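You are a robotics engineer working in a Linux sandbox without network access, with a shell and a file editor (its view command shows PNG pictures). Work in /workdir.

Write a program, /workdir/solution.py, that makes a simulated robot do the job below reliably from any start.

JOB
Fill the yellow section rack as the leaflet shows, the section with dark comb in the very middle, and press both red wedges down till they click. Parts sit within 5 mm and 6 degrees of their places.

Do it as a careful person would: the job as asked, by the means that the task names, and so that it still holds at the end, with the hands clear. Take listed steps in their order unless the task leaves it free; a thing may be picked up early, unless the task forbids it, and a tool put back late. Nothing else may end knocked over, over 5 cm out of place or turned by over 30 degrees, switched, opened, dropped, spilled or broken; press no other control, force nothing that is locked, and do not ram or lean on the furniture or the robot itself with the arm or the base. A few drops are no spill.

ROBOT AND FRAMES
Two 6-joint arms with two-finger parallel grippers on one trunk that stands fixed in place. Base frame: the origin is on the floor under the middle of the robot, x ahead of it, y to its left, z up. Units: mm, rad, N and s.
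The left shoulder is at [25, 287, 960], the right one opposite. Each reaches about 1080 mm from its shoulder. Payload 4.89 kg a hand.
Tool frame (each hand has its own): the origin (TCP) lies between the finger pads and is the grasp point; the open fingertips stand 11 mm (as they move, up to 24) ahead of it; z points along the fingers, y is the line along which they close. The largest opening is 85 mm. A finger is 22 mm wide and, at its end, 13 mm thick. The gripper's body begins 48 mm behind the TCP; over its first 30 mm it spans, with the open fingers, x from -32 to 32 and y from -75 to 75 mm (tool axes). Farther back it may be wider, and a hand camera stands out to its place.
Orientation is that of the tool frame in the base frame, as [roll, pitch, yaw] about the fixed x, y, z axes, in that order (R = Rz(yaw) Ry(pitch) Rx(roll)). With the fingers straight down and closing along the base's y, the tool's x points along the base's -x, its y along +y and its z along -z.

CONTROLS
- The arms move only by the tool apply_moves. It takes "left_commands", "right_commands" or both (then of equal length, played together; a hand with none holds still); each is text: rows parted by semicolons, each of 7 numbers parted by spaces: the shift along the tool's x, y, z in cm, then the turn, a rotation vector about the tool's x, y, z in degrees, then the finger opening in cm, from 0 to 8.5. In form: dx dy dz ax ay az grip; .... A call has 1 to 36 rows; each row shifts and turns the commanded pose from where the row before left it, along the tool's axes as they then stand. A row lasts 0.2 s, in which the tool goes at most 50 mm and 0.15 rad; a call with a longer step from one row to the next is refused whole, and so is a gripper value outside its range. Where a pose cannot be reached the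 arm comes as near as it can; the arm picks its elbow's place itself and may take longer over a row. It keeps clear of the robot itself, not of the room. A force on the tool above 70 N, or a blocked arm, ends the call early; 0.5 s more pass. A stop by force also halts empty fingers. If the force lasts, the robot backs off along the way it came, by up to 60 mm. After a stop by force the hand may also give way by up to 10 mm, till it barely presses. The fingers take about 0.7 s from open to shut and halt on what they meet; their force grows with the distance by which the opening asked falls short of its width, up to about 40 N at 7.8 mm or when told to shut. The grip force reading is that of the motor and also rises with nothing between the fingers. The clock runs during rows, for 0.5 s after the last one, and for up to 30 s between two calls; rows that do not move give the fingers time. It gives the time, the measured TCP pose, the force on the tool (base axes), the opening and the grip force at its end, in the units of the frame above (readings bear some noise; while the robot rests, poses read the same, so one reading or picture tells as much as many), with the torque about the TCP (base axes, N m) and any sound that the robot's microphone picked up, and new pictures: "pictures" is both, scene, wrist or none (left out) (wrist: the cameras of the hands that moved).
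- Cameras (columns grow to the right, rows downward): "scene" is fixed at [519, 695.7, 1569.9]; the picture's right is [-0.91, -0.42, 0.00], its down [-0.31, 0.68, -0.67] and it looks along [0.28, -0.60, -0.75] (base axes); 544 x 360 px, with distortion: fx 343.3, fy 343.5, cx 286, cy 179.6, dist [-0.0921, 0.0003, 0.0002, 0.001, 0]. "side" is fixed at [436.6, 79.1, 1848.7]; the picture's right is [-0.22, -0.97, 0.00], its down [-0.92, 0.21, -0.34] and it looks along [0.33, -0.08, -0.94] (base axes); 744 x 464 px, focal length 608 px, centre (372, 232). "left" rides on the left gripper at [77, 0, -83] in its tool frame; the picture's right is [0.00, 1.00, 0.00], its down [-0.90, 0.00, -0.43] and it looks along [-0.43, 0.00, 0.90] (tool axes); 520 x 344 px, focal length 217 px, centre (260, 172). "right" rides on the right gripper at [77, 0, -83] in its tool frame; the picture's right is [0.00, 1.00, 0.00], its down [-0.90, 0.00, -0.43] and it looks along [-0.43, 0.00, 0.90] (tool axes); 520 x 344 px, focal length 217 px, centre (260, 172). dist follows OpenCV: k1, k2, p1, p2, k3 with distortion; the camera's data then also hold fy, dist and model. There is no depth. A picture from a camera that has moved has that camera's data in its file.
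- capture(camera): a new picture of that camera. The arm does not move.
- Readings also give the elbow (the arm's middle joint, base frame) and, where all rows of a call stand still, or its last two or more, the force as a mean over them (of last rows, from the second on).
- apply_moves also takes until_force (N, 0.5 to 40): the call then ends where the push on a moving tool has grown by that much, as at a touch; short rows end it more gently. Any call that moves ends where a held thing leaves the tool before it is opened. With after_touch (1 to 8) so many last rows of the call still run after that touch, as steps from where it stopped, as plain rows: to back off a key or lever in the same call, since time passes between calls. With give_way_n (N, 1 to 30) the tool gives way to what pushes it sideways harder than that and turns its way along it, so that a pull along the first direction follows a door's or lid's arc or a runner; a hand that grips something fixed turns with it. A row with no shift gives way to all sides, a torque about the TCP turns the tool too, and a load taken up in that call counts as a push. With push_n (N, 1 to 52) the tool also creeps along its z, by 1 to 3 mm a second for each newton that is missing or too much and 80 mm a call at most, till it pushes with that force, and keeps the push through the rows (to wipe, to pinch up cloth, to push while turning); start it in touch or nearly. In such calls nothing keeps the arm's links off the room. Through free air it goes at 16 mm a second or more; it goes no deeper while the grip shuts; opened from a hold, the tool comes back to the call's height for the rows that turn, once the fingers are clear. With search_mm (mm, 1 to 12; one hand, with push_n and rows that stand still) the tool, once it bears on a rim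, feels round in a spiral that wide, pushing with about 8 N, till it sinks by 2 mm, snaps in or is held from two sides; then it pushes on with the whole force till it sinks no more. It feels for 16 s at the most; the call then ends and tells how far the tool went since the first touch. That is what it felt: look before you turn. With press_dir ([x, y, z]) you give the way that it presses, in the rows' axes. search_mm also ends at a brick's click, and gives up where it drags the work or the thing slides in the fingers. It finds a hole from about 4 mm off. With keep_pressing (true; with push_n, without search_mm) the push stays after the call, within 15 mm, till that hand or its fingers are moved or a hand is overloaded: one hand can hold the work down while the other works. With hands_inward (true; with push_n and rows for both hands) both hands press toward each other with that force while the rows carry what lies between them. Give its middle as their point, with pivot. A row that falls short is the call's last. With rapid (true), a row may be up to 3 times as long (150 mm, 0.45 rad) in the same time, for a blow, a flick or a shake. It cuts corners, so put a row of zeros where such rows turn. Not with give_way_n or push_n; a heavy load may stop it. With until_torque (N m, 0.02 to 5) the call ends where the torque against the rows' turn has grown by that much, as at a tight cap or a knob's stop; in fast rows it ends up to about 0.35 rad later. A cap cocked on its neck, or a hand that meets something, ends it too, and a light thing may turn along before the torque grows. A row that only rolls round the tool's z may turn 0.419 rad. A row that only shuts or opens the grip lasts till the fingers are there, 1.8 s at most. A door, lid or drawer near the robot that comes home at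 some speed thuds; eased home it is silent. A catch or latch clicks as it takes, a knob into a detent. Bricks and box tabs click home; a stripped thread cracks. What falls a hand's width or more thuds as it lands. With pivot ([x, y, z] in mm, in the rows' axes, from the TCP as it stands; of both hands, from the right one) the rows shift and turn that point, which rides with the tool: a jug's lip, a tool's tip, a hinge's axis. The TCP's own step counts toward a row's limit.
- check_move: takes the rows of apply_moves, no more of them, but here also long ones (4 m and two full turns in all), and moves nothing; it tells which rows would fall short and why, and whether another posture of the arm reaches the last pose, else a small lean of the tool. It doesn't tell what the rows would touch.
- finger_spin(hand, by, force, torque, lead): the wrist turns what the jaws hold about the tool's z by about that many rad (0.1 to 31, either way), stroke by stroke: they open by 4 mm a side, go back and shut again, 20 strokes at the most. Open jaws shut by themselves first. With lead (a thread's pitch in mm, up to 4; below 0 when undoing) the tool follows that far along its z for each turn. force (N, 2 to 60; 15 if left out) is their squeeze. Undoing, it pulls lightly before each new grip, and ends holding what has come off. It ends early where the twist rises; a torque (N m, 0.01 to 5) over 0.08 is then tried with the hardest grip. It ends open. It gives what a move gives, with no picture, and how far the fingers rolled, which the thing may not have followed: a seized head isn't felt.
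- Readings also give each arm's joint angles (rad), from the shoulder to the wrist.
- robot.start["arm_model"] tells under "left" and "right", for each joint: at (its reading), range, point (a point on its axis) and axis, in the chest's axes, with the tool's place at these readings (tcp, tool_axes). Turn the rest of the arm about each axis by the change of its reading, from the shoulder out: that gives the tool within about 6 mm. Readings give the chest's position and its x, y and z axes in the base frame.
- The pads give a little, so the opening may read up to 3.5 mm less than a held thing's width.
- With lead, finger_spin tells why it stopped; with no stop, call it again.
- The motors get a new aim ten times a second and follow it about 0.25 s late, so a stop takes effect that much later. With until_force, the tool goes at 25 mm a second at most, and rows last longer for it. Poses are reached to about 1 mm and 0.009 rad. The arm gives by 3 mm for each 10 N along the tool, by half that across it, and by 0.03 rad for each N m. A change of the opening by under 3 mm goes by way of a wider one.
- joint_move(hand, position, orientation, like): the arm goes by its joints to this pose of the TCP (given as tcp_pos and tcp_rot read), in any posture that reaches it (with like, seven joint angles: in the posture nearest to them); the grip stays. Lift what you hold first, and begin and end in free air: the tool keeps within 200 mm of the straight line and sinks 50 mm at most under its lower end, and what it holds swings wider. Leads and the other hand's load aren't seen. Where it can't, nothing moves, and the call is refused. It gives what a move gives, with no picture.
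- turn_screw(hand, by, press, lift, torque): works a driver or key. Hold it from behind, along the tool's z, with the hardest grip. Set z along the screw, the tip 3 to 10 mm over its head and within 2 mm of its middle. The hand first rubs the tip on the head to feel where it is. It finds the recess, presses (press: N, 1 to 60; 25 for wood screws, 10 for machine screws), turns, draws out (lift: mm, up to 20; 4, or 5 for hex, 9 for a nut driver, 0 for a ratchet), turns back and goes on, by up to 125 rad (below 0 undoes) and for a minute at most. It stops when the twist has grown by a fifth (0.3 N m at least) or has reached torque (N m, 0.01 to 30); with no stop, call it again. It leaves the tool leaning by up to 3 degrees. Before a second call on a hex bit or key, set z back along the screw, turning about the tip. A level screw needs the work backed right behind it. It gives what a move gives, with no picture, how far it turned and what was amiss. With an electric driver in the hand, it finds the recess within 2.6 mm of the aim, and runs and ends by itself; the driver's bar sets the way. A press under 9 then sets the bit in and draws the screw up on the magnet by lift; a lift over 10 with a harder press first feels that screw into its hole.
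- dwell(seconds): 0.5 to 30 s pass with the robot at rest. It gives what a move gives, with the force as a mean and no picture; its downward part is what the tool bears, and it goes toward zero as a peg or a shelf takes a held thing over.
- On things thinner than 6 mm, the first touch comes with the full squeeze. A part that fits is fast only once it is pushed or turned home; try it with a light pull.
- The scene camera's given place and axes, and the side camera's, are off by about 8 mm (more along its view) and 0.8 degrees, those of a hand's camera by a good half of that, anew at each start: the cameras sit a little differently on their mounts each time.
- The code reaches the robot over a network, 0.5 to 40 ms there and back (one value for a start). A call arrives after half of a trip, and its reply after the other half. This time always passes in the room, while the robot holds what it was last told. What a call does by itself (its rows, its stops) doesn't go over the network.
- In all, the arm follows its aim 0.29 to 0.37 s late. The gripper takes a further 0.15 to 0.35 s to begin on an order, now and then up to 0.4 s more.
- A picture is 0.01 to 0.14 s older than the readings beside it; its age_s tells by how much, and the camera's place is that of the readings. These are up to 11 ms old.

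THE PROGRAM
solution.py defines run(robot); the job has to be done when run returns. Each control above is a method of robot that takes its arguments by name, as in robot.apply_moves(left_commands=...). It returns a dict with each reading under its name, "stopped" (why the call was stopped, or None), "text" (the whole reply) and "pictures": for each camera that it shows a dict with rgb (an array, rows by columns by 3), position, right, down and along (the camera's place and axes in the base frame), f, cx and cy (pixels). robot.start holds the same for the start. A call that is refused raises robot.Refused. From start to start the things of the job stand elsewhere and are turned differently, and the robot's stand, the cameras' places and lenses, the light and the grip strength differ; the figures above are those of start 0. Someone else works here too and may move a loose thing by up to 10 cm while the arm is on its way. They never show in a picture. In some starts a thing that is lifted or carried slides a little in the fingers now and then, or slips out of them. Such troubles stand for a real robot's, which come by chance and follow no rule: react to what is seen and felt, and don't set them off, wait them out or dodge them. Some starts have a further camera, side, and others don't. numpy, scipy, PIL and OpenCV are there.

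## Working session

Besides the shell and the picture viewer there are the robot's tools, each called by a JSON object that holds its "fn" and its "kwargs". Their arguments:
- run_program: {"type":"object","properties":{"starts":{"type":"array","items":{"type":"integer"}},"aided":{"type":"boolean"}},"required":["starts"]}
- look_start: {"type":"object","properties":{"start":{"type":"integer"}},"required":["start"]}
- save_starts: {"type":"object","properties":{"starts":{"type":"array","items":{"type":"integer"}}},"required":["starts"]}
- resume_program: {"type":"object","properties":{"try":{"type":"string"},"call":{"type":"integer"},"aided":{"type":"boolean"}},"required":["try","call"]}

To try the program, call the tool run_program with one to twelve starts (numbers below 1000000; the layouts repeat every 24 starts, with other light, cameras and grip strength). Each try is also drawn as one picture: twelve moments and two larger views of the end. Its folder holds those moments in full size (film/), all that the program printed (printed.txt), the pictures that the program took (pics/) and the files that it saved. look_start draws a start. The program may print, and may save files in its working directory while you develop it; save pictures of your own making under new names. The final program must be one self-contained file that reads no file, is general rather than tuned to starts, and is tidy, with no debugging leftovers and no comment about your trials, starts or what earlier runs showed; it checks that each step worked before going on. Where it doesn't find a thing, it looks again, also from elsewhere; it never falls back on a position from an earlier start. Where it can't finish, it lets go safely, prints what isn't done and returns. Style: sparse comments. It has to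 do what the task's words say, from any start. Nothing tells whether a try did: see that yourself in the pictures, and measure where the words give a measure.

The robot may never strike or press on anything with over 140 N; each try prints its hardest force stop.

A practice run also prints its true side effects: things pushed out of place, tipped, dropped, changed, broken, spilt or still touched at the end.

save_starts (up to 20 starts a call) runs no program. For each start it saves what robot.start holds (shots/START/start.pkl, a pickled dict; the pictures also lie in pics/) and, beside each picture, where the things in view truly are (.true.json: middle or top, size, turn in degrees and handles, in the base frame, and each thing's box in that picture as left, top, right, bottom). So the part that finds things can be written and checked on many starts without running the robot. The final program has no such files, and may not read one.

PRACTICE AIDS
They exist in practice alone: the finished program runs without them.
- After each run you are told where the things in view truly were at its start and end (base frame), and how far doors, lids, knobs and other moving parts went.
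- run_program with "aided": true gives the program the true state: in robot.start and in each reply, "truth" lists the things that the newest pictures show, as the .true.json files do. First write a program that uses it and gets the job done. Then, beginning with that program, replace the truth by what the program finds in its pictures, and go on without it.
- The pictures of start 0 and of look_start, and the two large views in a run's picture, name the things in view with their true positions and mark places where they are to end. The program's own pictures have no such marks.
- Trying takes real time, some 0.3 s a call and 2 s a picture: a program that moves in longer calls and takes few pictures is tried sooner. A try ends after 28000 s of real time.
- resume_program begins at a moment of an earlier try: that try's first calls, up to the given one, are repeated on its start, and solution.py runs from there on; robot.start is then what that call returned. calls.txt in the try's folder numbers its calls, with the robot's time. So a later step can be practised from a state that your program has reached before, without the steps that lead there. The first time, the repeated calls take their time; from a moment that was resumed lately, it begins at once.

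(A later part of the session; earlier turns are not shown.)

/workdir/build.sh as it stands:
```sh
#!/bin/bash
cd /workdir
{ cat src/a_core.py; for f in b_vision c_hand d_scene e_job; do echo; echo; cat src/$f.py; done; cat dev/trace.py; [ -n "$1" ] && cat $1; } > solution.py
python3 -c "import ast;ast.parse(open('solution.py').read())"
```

```bash
cd /workdir; cat src/e_job.py
```

```text
# ---------------------------------------------------------------- the job

OUTERMOST_WRIST = -530.0
DEPTH = {SECTION: 24, SEPARATOR: 26, FOLLOWER: 28, WEDGE: 20}
OPENING = {SECTION: 53, SEPARATOR: 16, FOLLOWER: 26, WEDGE: 62, FLAT_SECTION: 18, FLAT_WEDGE: 60}
GENTLE_GRIP = {SECTION: 38}
CLEARANCE = {SECTION: 22, SEPARATOR: 45, FOLLOWER: 45, WEDGE: 25}
TRIES = 6


class Job(Scene):
    mishap = None

    # ------------------------------------------------------------ picking up

    def grasps(self, thing, hand):
        """Hand poses in the thing's frame, with their costs."""
        shape, s = thing.shape, hand.side
        tip = fingertip(shape.grip_width)
        if shape is WEDGE:
            options = [(0, 180, 0, 0)]
        elif shape is SECTION:
            options = [(0, s * 90, pitch, abs(pitch)) for pitch in range(-24, 25, 4)]
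        else:
            options = [(s * along, s * 270, pitch, along / 2.5 + pitch)
                       for along in range(30, 131, 10) for pitch in range(15, 46, 5)]
        return [(cost, tool((0, along, 0.6 * max(pitch - 25, 0) - DEPTH[shape]), heading, pitch) @ frame((0, 0, -tip)))
                for along, heading, pitch, cost in options]

    def best_grasp(self, thing, slot):
        """The cheapest grasp that reaches both the thing and its place and keeps the wrist off the wall."""
        choices = []
        for hand in self.free_hands():
            across = 0.1 * max(-hand.side * thing.at[1], 0)
            for cost, grasp in self.grasps(thing, hand):
                there = thing.pose @ grasp
                spare = min(hand.spare(shifted(there, 15 * UP)),
                            hand.spare(self.rack.pose @ shifted(slot.seat @ grasp, 125 * UP)))
                outside = OUTERMOST_WRIST - hand.wrist(there)[1][1]
                choices.append((cost + across + 20 * max(12 - spare, 0) + 2 * max(outside, 0), spare, hand, grasp))
        _, spare, hand, grasp = min(choices, key=lambda choice: choice[0])
        note('grasp', hand.name, thing, round(spare, 1), np.round(grasp[:3, 3]), np.round(180 - tilt_of(grasp)))
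        if spare < 1:
            raise Trouble(f'a {thing.shape.name} is out of reach')
        return hand, grasp

    def choose(self, slot):
        """The nearest fitting thing; sections come from their slot's side, or from the side that has more to spare."""
        things = [t for t in self.loose if t.shape.kind is slot.shape and t.dark == slot.dark]
        if slot.shape is SECTION and not any(t.dark for t in self.loose + self.placed):
            raise Trouble('the section with dark comb was not found')
        if not things:
            raise Trouble(f'no {slot.shape.name} was found')
        if slot.shape is not SECTION:
            return min(things, key=lambda t: (not t.fallen, t.at[0]))
        side = slot.at[1]
        if slot.rank == 1:
            side = sum(np.sign(t.at[1] - self.rack.at[1]) for t in things) + 0.5
            side -= sum(np.sign(s.at[1]) for s in self.slots if s.shape is SECTION and s.rank != 1 and not s.thing)
        x, y, _ = carry(self.rack.pose, (slot.at[0], 0, 0))
        things.sort(key=lambda t: (-t.at[2], side * (t.at[1] - y) < 0, abs(t.at[0] - x)))
        return things[(slot.tries - 1) // 2 % len(things)]

    def approach(self, thing, slot):
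        """Hovers over the thing until it is seen right where it was thought to be."""
        for _ in range(5):
            hand, grasp = self.best_grasp(thing, slot)
            self.park(self.other(hand))
            hand.grip, before = OPENING[thing.shape], thing.pose
            views = [self.look(hand, hand.raised(thing.pose @ grasp, 55))]
            if thing.shape in BOARDS:
                if not self.confirm(thing, views) or norm(thing.at - before[:3, 3]) > 6 * slot.tries:
                    raise Trouble(f'a {thing.shape.name} is not where it was')
            elif not self.relocate(thing, views):
                hand.grip = 85
                spot = (min(thing.at[0], 820), np.clip(thing.at[1], -360, 480), 1010)
                views = [self.look(hand, hand.raised(tool(spot, heading, 12), 0))
                         for heading in (hand.side * 90, 180, hand.side * 270)]
                if not self.relocate(thing, views):
                    raise Trouble(f'a {thing.shape.name} is not where it was')
                continue
            if norm(thing.at - before[:3, 3]) < 6 and abs(yaw_of(inv(before) @ thing.pose)) < 4:
                return hand, grasp
        raise Trouble(f'a {thing.shape.name} keeps changing its place')

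    def grip(self, hand, thing, grasp):
        target, shape = thing.pose @ grasp, thing.shape
        above = shifted(target, (DEPTH[shape] + 8) * UP)
        hand.move(above, step=12)
        hand.align(target)
        hand.aim((0, 0, 0), above[:3, 3], within=(0.8, 0.8, 3))
        if hand.shift(target[:3, 3] - hand.pose[:3, 3], step=3, until_force=5):
            raise Trouble(f'the fingers met something beside a {shape.name}')
        hand.aim((0, 0, 0), target[:3, 3], within=(1, 1, 1), tries=2)
        self.close(hand, thing, (0, 0, -DEPTH[shape]))

    def close(self, hand, thing, point):
        """Closes the fingers on a thing, which brings a point of it midway between them."""
        shape = thing.shape
        hand.fingers(GENTLE_GRIP.get(shape, 0))
        hand.still()
        if abs(hand.opening - shape.grip_width) > 1.5 + 0.08 * shape.grip_width or hand.opening < hand.grip + 1.5:
            hand.fingers(OPENING[shape])
            raise Trouble(f'the fingers did not close on a {shape.name}')
        hand.held, hand.hold, hand.gripped = thing, inv(hand.pose) @ thing.pose, hand.opening
        hand.hold[1, 3] -= carry(hand.hold, point)[1]

    def lift(self, hand):
        """Draws the held thing straight up until it is above everything else."""
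        start, foot = hand.pose, hand.pose @ hand.hold @ frame((0, 0, -hand.held.shape.size[2]))
        rise = max(self.rise_to_clear(hand, 14), 0)
        hand.move(*(hand.raised(start, min(height, rise), foot) for height in (10, 24)), step=5)
        if rise > 24:
            hand.move(*(hand.raised(start, min(height, rise), foot) for height in (50, 80, 105, rise)), step=25)

    def fetch(self, slot):
        thing = self.choose(slot)
        if thing.fallen:
            self.fetch_fallen(slot, thing)
            return
        hand, grasp = self.approach(thing, slot)
        self.grip(hand, thing, grasp)
        self.loose.remove(thing)
        thing.home, slot.carrier = thing.pose, hand
        self.lift(hand)

    def take_out(self, slot):
        """Takes a part that stands amiss out of the rack again; the rear finger has the least room."""
        thing = slot.thing
        self.things()
        hand, grasp = self.best_grasp(thing, slot)
        self.park(self.other(hand))
        hand.grip = OPENING[thing.shape]
        views = [self.look(hand, hand.raised(thing.pose @ grasp, 55))]
        if thing.shape is SECTION and not (self.find_rack(views) and self.measure(slot, views)):
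            raise Trouble('a section in the rack cannot be made out')
        floor = SECTION_TOP + 3 if thing.shape in BOARDS else 6
        rise = max(floor - carry(thing.seat @ grasp, (0, 0, fingertip(thing.shape.grip_width)))[2], 0)
        self.grip(hand, thing, shifted(grasp, (-3 * (thing.shape is SECTION), 0, rise)))
        slot.thing, slot.carrier = None, hand
        self.lift(hand)

    # ------------------------------------------------------------ things that have fallen over

    def clashes(self, pose, boxes, thing):
        """How many edge points of the other things lie in or near some boxes on their way down to a pose."""
        points = np.vstack([carry(t.pose, t.shape.points) for t in self.things() if t is not thing])
        points = carry(inv(pose), np.vstack([points - drop * UP for drop in (0, 25, 50)]))
        return sum(((points > low - 2) & (points < high + 2)).all(1).sum() for low, high in boxes)

    def effort(self, hand, pose, thing):
        spare, joint = hand.wrist(pose)
        roll = abs(turn_of(pose @ inv(HOME))[2])
        return (20 * max(15 - spare, 0) + 2 * max(OUTERMOST_WRIST - joint[1], 0) + 10 * max(roll - 135, 0)
                + 0.1 * max(-hand.side * pose[1, 3], 0)
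                + 30 * self.clashes(pose, gripper_boxes(OPENING[thing.shape]), thing))

    def pinch(self, hand, thing, grasp, point, leeway):
        """Looks closely at a fallen thing, takes hold of it and lifts it above everything else."""
        self.park(self.other(hand))
        hand.grip, before = 85, thing.pose
        views = [self.look(hand, hand.raised(thing.pose @ grasp, height)) for height in (130, 85)]
        fit({thing: FALLEN}, views, self.things(), (4, 2.5, 1.5))
        note('pinch', hand.name, thing, inv(before) @ thing.pose)
        if thing.support < LEAST_SUPPORT[thing.shape] or norm(thing.at - before[:3, 3]) > 12:
            raise Trouble(f'a {thing.shape.name} is not where it was')
        hand.grip, target = OPENING[thing.shape], thing.pose @ grasp
        above = shifted(target, 18 * UP)
        hand.move(above, step=12)
        hand.align(target)
        hand.aim((0, 0, 0), above[:3, 3], within=(0.8, 0.8, 3))
        if hand.shift(target[:3, 3] - hand.pose[:3, 3], step=1, until_force=3):
            if hand.pose[2, 3] > target[2, 3] + leeway:
                raise Trouble(f'the fingers met something beside a {thing.shape.name}')
            hand.shift(0.7 * UP)
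        self.close(hand, thing, point)
        self.loose.remove(thing)
        thing.home = thing.pose
        hand.move(hand.raised(hand.pose, 20), step=4)
        hand.move(hand.raised(hand.pose, max(RACK.top + 130 - hand.pose[2, 3], 40)), step=20)

    def stand_up(self, section):
        """Pinches a lying section's top bar from above and sets it up near the table's front.

        The wrist cannot turn it quite upright, so it is set on its far edge and settles as the hand backs off.
        """
        foot, bar = np.array([23.5, 0, -108]), np.array([52.5, 0, -12])
        upright = frame((54, 0, -23.5), (0, 90, 0)) @ frame(foot, (0, -13, 0)) @ frame(-foot)
        if self.mishap is not None and carry(inv(section.pose), self.mishap)[0] > 0:
            section.pose = section.pose @ frame(turn=(0, 0, 180))
        places = [frame((x, y + dy, SECTION.top), (0, 0, yaw)) for x, y, _ in self.stands if x < 780
                  for dy in (0, -20, 20) for yaw in (0, -20, 20)]
        room = [box((-48, 48), (-66, 66), (-108, 0))]
        places = [(p[0, 3] - 600 + abs(yaw_of(p)) + 30 * self.clashes(p, room, section), p) for p in places]
        plans = []
        for hand in self.free_hands():
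            for heading in (90, 270):
                grasp = tool(bar, heading) @ frame((0, 0, -fingertip(3)))
                later, place = min(((cost + self.effort(hand, p @ inv(upright) @ grasp, section), p)
                                    for cost, p in places), key=lambda option: option[0])
                for turn, along in itertools.product((0, 180), (0, -20, 20)):
                    pose, held = section.pose @ frame(turn=(0, 0, turn)), shifted(grasp, (0, along, 0))
                    plans.append((later + turn + abs(along) + self.effort(hand, pose @ held, section),
                                  hand, pose, held, place))
        cost, hand, section.pose, grasp, place = min(plans, key=lambda plan: plan[0])
        note('stand up', round(cost), section, grasp, place)
        self.pinch(hand, section, grasp, bar, 6)
        goal = place @ inv(upright) @ inv(hand.hold)
        over = shifted(tool(goal[:3, 3], yaw_of(place) + yaw_of(grasp)), 150 * UP)
        hand.move(over, step=25)
        hand.move(shifted(goal, 150 * UP), shifted(goal, 25 * UP), step=20)
        hand.shift(-32 * UP, step=2, until_force=3)
        hand.held = None
        hand.fingers(36)
        back = shifted(hand.pose, place[:3, :3] @ (-55, 0, -4))
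        hand.move(back, step=3)
        hand.move(shifted(back, 150 * UP), over, step=30)

    def fetch_fallen(self, slot, wedge):
        """Takes a lying wedge by its head, at a slant that leaves the hand clear of the rack once it is upright."""
        upright, plans = frame((48, 0, -5.5), (0, 90, 0)), []
        for hand in self.free_hands():
            for lean, (heading, sign, turn) in itertools.product((45, 35, 25, 15), ((180, 1, 0), (0, -1, 180))):
                tip = (38 - 0.13 * lean, 0, 11 * np.sin(np.radians(lean)) - 10)
                grasp = tool(tip, heading, sign * lean) @ frame((0, 0, -fingertip(46)))
                stood = upright @ frame(turn=(0, 0, turn))
                over = self.rack.pose @ shifted(slot.seat, 115 * UP) @ inv(stood) @ grasp
                plans.append((45 - lean + turn / 9 + self.effort(hand, wedge.pose @ grasp, wedge)
                              + self.effort(hand, over, wedge), hand, grasp, stood))
        cost, hand, grasp, stood = min(plans, key=lambda plan: plan[0])
        note('fallen wedge', round(cost), wedge, grasp)
        self.pinch(hand, wedge, grasp, (36, 0, -5.5), 4)
        hand.held, hand.hold, slot.carrier = Thing(WEDGE, wedge.pose @ stood), hand.hold @ stood, hand
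        turned = self.hand_for(hand, slot.seat)
        turned[:3, 3] = min(hand.pose[0, 3], 780), hand.pose[1, 3], RACK.top + 150
        hand.move(turned, step=25)

    # ------------------------------------------------------------ moving what is held

    def hand_for(self, hand, seat):
        return self.rack.pose @ seat @ inv(hand.hold)

    def put(self, hand, point, target, within=(0.5, 0.5, 1.0)):
        """Brings a point of the held thing to a place in the rack."""
        hand.aim(carry(hand.hold, point), carry(self.rack.pose, target), self.rack.pose[:3, :3], within)

    def where(self, hand, point):
        return carry(self.local(hand.pose @ hand.hold), point)

    def sink(self, hand, point, height, step, force):
        """Lowers a point of the held thing to a height; returns whether something stopped it."""
        return bool(hand.shift((height - self.where(hand, point)[2]) * UP, step=step, until_force=force))

    def lowest_tip(self, hand):
        """The lowest corner of the fingertips, in the held thing's frame."""
        half, tip = hand.opening / 2 + 13, fingertip(hand.opening)
        corners = carry(inv(hand.hold), [(x, y, tip) for x in (-11, 11) for y in (-half, half)])
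        return corners[self.where(hand, corners)[:, 2].argmin()]

    def rise_to_clear(self, hand, clearance):
        _, long, high = hand.held.shape.size
        return SECTION_TOP + clearance - self.where(hand, [(0, -long / 2, -high), (0, long / 2, -high)])[:, 2].min()

    def ferry(self, hand, pose):
        """Carries the held thing to a pose, high over whatever lies on the way; a section enters along its row."""
        shape, target = hand.held.shape, pose @ inv(hand.hold)
        way = []
        if norm((target - hand.pose)[:2, 3]) > 30:
            self.park(self.other(hand))
< truncated lines 270-308 >
...ue
            if shape in BOARDS:
                fit({self.rack: (1, 0.3, 0, 0, 0, 0.3)}, views[:1], self.things(), (2, 1.5))
            hand.hold = self.check_hold(hand, views[-1])
            change = inv(hold) @ hand.hold
            if norm(change[:3, 3]) < 6 and norm(turn_of(change)) < 3:
                return
        raise Trouble(f'the {shape.name} does not keep its place over the rack')

    def let_go(self, hand):
        shape, hand.held = hand.held.shape, None
        hand.fingers(hand.opening + (4 if shape is SECTION else 9))
        hand.move(hand.raised(hand.pose, 55), step=20)

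    def insert(self, slot):
        """Puts the held thing into its place and measures how it stands there."""
        hand, thing = slot.carrier, slot.carrier.held
        if slot.shape in BOARDS and self.other(hand).held:
            raise Trouble('no hand is free to watch the board')
        lower = {SECTION: self.lower_section, WEDGE: self.lower_wedge}.get(slot.shape, self.lower_board)
        for attempt in range(5 if slot.shape in BOARDS else 2):
            if lower(hand, slot, attempt):
                break
            note('RETRY', slot.name)
            hand.shift(self.rise_to_clear(hand, 12) * UP, step=6)
        else:
            raise Trouble(f'the {slot.name} does not go into its place')
        slot.thing, slot.carrier, thing.seat = thing, None, slot.seat
        self.let_go(hand)
        views = [self.look(looker) for looker in (self.hands if slot.shape in BOARDS else [hand])]
        if not (self.find_rack(views) and self.measure(slot, views)):
            self.check_rack()
            if thing.seen > 150 and thing.support < 0.42:
                slot.thing = None
                raise Trouble(f'the {slot.name} did not stay in its place')

    # ------------------------------------------------------------ sections

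    def lower_section(self, hand, slot, attempt):
        """Lowers the section clear of its neighbours and sidles it into its place.

        It leans forward on its front edge, so that the rear finger finds room beside the row behind.
        """
        toe, (x, y, _), toward = np.array([-23.5, 0, -108]), slot.at, slot.toward
        if slot.rank:
            beside = toward * self.slots[self.slots.index(slot) - 1].thing.seat[1, 3]
            y = toward * (max(beside - 108.4, 0) if slot.rank == 1 else max((beside - 217.5) / 2, -108.6))
        lean = 0 if x > 50 else 4
        aside = -toward * (4 + 3 * attempt)
        self.hover(hand, x - 3, y + hand.side * 90 * (slot.rank == 1))
        x += toe[0]

        def pose(height):
            return self.hand_for(hand, frame((x - 3, y + aside, height), (0, -lean, 0)) @ frame(-toe))

        hand.move(pose(SECTION_TOP + 12), step=20)
        hand.align(pose(0))
        self.put(hand, toe, (x - 3, y + aside, SECTION_TOP + 12), (1, 1, 3))
        if slot.rank == 2:
            if self.sink(hand, toe, 7, 3, 3):
                return False
            self.put(hand, toe, (x - 3, y, 6), (1, 0.4, 2))
        low = max(self.where(hand, toe)[2] - self.where(hand, self.lowest_tip(hand))[2] + 1.5, -95)
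        near = max(low + 4, -84)
        if self.sink(hand, toe, near, 4, 3):
            if self.where(hand, toe)[2] > -8 or self.sink(hand, toe, near, 4, 6):
                return False
        self.put(hand, toe, (x, y, near), (0.4, 0.5, 1.5))
        self.sink(hand, toe, low, 1, 2.5)
        note('toe', np.round(self.where(hand, toe), 1))
        return True

    # ------------------------------------------------------------ boards and wedges

    def bearing(self, hand, point, unloaded):
        """The upward force on a point of the held thing."""
        force, moment = (now - before for now, before in zip(hand.load(), unloaded))
        lever = np.cross(hand.pose[:3, :3] @ carry(hand.hold, point), UP) / 1000
        return (force[2] / 0.3 ** 2 + moment @ lever / 0.03 ** 2) / (1 / 0.3 ** 2 + lever @ lever / 0.03 ** 2)

    def feel_in(self, hand, corner, x, unloaded):
        """Sinks a corner of the held board below the rim; while it bears on the rim, sweeps for the groove."""
        sweep, aim, bore = [-1.5, 1.7, -2.5, 2.7, -3.5, 3.7], x, False
        for _ in range(45):
            force, at = self.bearing(hand, corner, unloaded), self.where(hand, corner)
            note('feel', round(force, 2), np.round(at, 2).tolist())
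            bears = force > (0.33 if bore else 0.45)
            if bears:
                if sweep and (at[0] - x) / sweep[0] > 0.85:
                    sweep.pop(0)
                if not sweep:
                    break
                aim = at[0] + np.sign(sweep[0])
            elif at[2] < -3.5:
                return True
            elif bore:
                aim = at[0]
            bore = bears
            hand.shift(self.rack.pose[:3, 0] * np.clip(aim - at[0], -0.8, 0.8) - 1.6 * UP * (not bore), step=0.6)
        return False

    def lead_in(self, hand, corner, x, y, slant, unloaded):
        """Feels a corner into its groove till the other hand's camera, too, sees it below the rim."""
        self.put(hand, corner, (x, y, 2), (0.3, 0.6, 1))
        for _ in range(3):
            if not self.feel_in(hand, corner, x, unloaded):
                break
            if not self.has_slid(hand):
                return True
            now_x, _, height = self.where(hand, corner)
            hand.move(self.hand_for(hand, frame((now_x, y, height), slant) @ frame(-corner)), step=1, until_force=5)
            if height < -3:
                return True
        return False

    def has_slid(self, hand):
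        """Whether the other hand's camera sees the board's corners higher or lower than they should be."""
        _, long, high = hand.held.shape.size
        corners = [(0, -long / 2, -high), (0, long / 2, -high)]
        hold = self.check_hold(hand, self.look(self.other(hand)), wide=False)
        change = carry(hand.pose @ hold, corners) - carry(hand.pose @ hand.hold, corners)
        note('slide', np.round(change, 1).tolist())
        if abs(change[:, 2]).max() < 2.2:
            return False
        hand.hold = hold
        return True

    def lower_board(self, hand, slot, attempt):
        """Leads the end far from the hand into the rack first, then the other."""
        shape, s = slot.shape, hand.side
        nudge = ((0, 0), (0, 0), (0.6, 1.2), (-0.6, -1.2), (0, 0))[attempt]
        x, y, half = slot.at[0] + nudge[0], nudge[1], shape.size[1] / 2
        far, near = np.array([(0, -s * half, -shape.size[2]), (0, s * half, -shape.size[2])])
        slant, inboard = ((s * 2.0, 0, 0), 1.5) if shape is SEPARATOR else ((s * 0.8, 0, 0), 0)
        far_y, near_y = y - s * (half - inboard), y + s * (half - inboard / 3)
        row = min(carry(t.seat, (-23.5, end, 0))[0] for t in self.placed if t.shape is SECTION for end in (-54, 54))
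        ahead = min(x - 4, row - shape.size[0] / 2 - 3)
        self.hover(hand, ahead - 2, 0)
        start = self.hand_for(hand, frame((ahead, far_y, SECTION_TOP + 6), slant) @ frame(-far))
        hand.move(start, step=10)
        hand.align(start, 0.3)
        self.put(hand, far, (ahead, far_y, SECTION_TOP + 6), (1, 1, 3))
        unloaded = hand.load()
        if self.sink(hand, far, 4, 3, 3) or self.has_slid(hand):
            return False
        if not self.lead_in(hand, far, x, far_y, slant, unloaded):
            return False
        x = (x + self.where(hand, far)[0]) / 2
        self.put(hand, near, (x, near_y, max(self.where(hand, near)[2], 2)), (0.6, 0.6, 3))
        if not self.lead_in(hand, near, x, near_y, slant, unloaded):
            return False
        level = frame((x, y, self.where(hand, far)[2] - 3 + shape.size[2]))
        hand.move(self.hand_for(hand, level), step=2, until_force=5)
        lowest = self.lowest_tip(hand)
        for _ in range(2):
            if not self.sink(hand, lowest, SECTION_TOP + 2, 4, 5):
                break
        return self.where(hand, lowest)[2] < SECTION_TOP + 10

    def lower_wedge(self, hand, slot, attempt):
        tip, (x, y, _) = (0, 0, -96), slot.at
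        self.hover(hand, x, y)
        hand.move(self.hand_for(hand, shifted(slot.seat, 80 * UP)), step=10)
        hand.align(self.hand_for(hand, slot.seat))
        self.put(hand, tip, (x, y, 7), (0.5, 0.4, 1))
        if self.sink(hand, tip, -25, 3, 8):
            return False
        hand.heard = ''
        self.sink(hand, (0, 0, 0), WEDGE_TOP + 8, 3, 12)
        self.sink(hand, (0, 0, 0), WEDGE_TOP - 4, 1, 10)
        slot.clicked = hand.clicked()
        return True

    # ------------------------------------------------------------ putting things right

    def poke(self, start, way, force):
        """Pushes with shut fingertips from a point in the rack along a way; returns whether that clicked."""
        hand = min(self.free_hands(), key=lambda h: -h.side * start[1])
        self.park(self.other(hand))
        pose = self.rack.pose @ tool(start, hand.side * 90) @ frame((0, 0, -fingertip(0)))
        above = shifted(pose, max(SECTION_TOP + 15 - start[2], 5) * UP)
        way = self.rack.pose[:3, :3] @ way
        hand.grip, hand.heard = 0, ''
        self.travel(hand, shifted(above, 40 * UP))
        hand.move(above, step=12)
        hand.aim((0, 0, 0), above[:3, 3], within=(0.8, 0.8, 3))
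        if not hand.shift(pose[:3, 3] - hand.pose[:3, 3], step=4, until_force=4):
            hand.shift(way, step=1, until_force=force)
            hand.shift(-5 * way / norm(way))
        hand.shift(above[:3, 3] + 40 * UP - hand.pose[:3, 3], step=12)
        return hand.clicked()

    def press(self, slot):
        shape, rises = slot.shape, self.offsets(slot)[:, 2]
        along = {SECTION: 25, WEDGE: 0}.get(shape, 109) * np.sign(rises[1] - rises[0]) * (np.ptp(rises) > 3)
        spot = carry(slot.thing.seat, ((shape.size[0] / 2 - 12.5) * (shape in BOARDS), along, 0))
        if self.poke(spot + 8 * UP, (slot.at[2] - spot[2] - 12) * UP, 22 if shape is WEDGE else 6):
            slot.clicked = True

    def shove(self, slot):
        """Pushes a section along its row from the empty place beside it."""
        x, y = slot.thing.seat[:2, 3]
        self.poke(np.array([x - 3, y - slot.toward * 72, -18]), (0, slot.at[1] - y + slot.toward * 7.5, 0), 2.5)

    def remedy(self, slot):
        """What is to be done next at a place, if anything."""
        fault = self.fault(slot)
        if fault == 'missing':
            return self.insert if slot.carrier else self.fetch
        if not fault or slot.tries >= TRIES:
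            return None
        if fault == 'off to the side':
            return None if self.slots[self.slots.index(slot) + 1].thing else self.shove
        if fault == 'not down' and (slot.tries < TRIES - 2 or slot.shape is WEDGE or self.shut_in(slot)):
            return self.press
        return None if self.shut_in(slot) else self.take_out

    def serve(self, slot):
        slot.tries += 1
        if not slot.thing and slot.tries > TRIES:
            raise GivenUp(f'the {slot.name} could not be put in')
        if slot.thing:
            self.check_rack()
        step = self.remedy(slot)
        note('STEP', slot.name, self.fault(slot), step and step.__name__, slot.tries)
        if step:
            step(slot)
        if step in (self.fetch, self.take_out):
            self.insert(slot)
        elif step in (self.press, self.shove):
            self.check_rack()

    def recover(self):
        """Gets the hands clear, and finds out anew what is where."""
        lost = []
        for hand in self.hands:
            slot = next((s for s in self.slots if s.carrier is hand), None)
            try:
                if hand.held:
                    hand.still(3)
                    (self.lift if slot else self.put_back)(hand)
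            except Slipped:
                self.mishap = hand.pose[:3, 3]
                if slot and (abs(self.local(hand.pose)[:2, 3]) < (120, 200)).all():
                    lost.append((slot, hand.held))
                if slot:
                    slot.carrier = None
                hand.held = None
        for hand in self.free_hands():
            hand.move(hand.raised(hand.pose, np.clip(TABLE + 190 - hand.pose[2, 3], 0, 120)), step=20)
        self.wary = True
        found, self.wary = self.find_on_top(), False
        if found:
            return
        views = self.check_rack()
        for slot, thing in lost:
            slot.thing, thing.seat = thing, slot.seat
            if not self.measure(slot, views) or thing.support < 0.75:
                slot.thing = None
        for _ in range(0 if any(hand.held for hand in self.hands) else 3):
            self.resurvey()
            if not any(map(self.missing, STOCK)):
                break

    def work(self):
        self.survey()
        troubles, shaken, checked = 0, False, False
        while True:
            try:
                if shaken:
                    self.recover()
                    shaken = False
                lying = next((t for t in self.loose if t.shape is FLAT_SECTION), None)
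                slot = next((s for s in self.slots if self.remedy(s)), None)
                if lying and slot and self.surveys < 12:
                    self.stand_up(lying)
                    self.resurvey()
                elif slot:
                    self.serve(slot)
                elif checked:
                    return
                else:
                    self.check_rack()
                checked = not slot
            except (Trouble, self.robot.Refused) as trouble:
                note('TROUBLE', trouble)
                troubles, shaken = troubles + 1, True
                if troubles > 14:
                    raise GivenUp(str(trouble)) from trouble

    def put_back(self, hand):
        """Sets a held thing down where it came from."""
        home = hand.held.home
        self.lift(hand)
        self.ferry(hand, shifted(home, (RACK.top + SECTION_TOP + 14 - TABLE) * UP))
        hand.move(shifted(home, 30 * UP) @ inv(hand.hold), step=10, until_force=5)
        hand.move(shifted(home, -3 * UP) @ inv(hand.hold), step=2, until_force=3)
        self.let_go(hand)

    def finish(self):
        for hand in self.hands:
            for step in [self.put_back] * bool(hand.held) + [self.park]:
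                try:
                    step(hand)
                except (Trouble, self.robot.Refused) as trouble:
                    print(f'The {hand.name} hand: {trouble}.')
                    if isinstance(trouble, Slipped):
                        hand.held = None
        undone = [f'{slot.name} {self.fault(slot)}' for slot in self.slots if self.fault(slot)]
        print('Not done: ' + '; '.join(undone) + '.' if undone else 'The rack is filled and both wedges have clicked.')


def run(robot):
    job = Job(robot)
    try:
        job.work()
    except (GivenUp, Trouble, robot.Refused) as reason:
        print(f'Stopped: {reason}.')
    job.finish()
    note(' ' * 2500)
```

```bash
cd /workdir; sed -n 262,312p src/e_job.py; ./build.sh dev/x2.py; tail -5 solution.py
```

```text
        return SECTION_TOP + clearance - self.where(hand, [(0, -long / 2, -high), (0, long / 2, -high)])[:, 2].min()

    def ferry(self, hand, pose):
        """Carries the held thing to a pose, high over whatever lies on the way; a section enters along its row."""
        shape, target = hand.held.shape, pose @ inv(hand.hold)
        way = []
        if norm((target - hand.pose)[:2, 3]) > 30:
            self.park(self.other(hand))
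            high = RACK.top + SECTION_TOP + CLEARANCE[shape] + shape.size[2]
            way = [hand.raised(target, high - pose[2, 3])]
            aside = carry(inv(pose), (hand.pose @ hand.hold)[:3, 3])[1]
            corner = hand.raised(shifted(target, aside * pose[:3, 1]), high - pose[2, 3])
            if shape is SECTION and abs(aside) > 100 and hand.wrist(corner)[1][1] > OUTERMOST_WRIST:
                way.insert(0, corner)
            line = (way[0] - hand.pose)[:3, 3] * (1, 1, 0)
            start = shifted(hand.pose, line * 15 / max(norm(line), 30))
            way.insert(0, hand.raised(start, self.rise_to_clear(hand, CLEARANCE[shape])))
        hand.move(*way, hand.raised(target, 0), step=30)

    def check_hold(self, hand, view, wide=True):
        """Measures how the held thing sits in the fingers."""
        thing, others = hand.held, self.things()
        if thing.shape in BOARDS:
            freedom = (0.2 * wide, 10, 10, 5, 0.1 * wide, 0.05 * wide)
            pinch = frame(carry(inv(hand.hold), (0, 0, 12)))
            guesses = [pinch @ frame((0, 0, -slide), (turn, 0, 0)) @ inv(pinch)
                       for slide in (0, 7, 14, 21) for turn in (0, 3, -3, 6, -6, 11, -11)][1:]
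            guesses += along(range(12, 109, 12)) * wide
        else:
            freedom = (3, 6, 6, 5, 1.5, 1)
            guesses = [frame((0, 0, -slide), (turn, 0, 0)) for turn in (0, -6, 6) for slide in (5, 10, 15, 0)]
        best_fit(thing, guesses, freedom, [view], others, 0.84 if wide else 0.7, (9, 6, 4, 2.5, 1.5))
        if thing.support < 0.45:
            raise Trouble(f'the held {thing.shape.name} cannot be made out')
        return inv(hand.pose) @ thing.pose

    def hover(self, hand, x, y):
        """Holds the thing over a place in the rack, and measures the rack and the hold there."""
        shape = hand.held.shape
        for _ in range(6):
            before, hold = self.rack.pose, hand.hold
            self.ferry(hand, self.rack.pose @ frame((x, y, SECTION_TOP + 14 + shape.size[2])))
            views = [self.look(hand)]
            if shape in BOARDS:
                views.append(self.side_view(self.other(hand), x))
            if not self.find_rack(views) or norm(self.local(before)[:3, 3]) > 8 or abs(yaw_of(self.local(before))) > 3:
                continue
            if shape in BOARDS:
                fit({self.rack: (1, 0.3, 0, 0, 0, 0.3)}, views[:1], self.things(), (2, 1.5))
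            hand.hold = self.check_hold(hand, views[-1])
            change = inv(hold) @ hand.hold
    sections = [0, 1, 2, 4, 5, 6, 8, 9, 10]
    _X['drops'] = set(rng.choice(sections, 4, replace=False)) | {12, 13}
    _X['moves'] = {12}; _X['rack'] = 12
    note('UP plan', sorted(map(int, _X['drops'])), sorted(map(int, _X['moves'])), _X['rack'])
    _run(robot)
```

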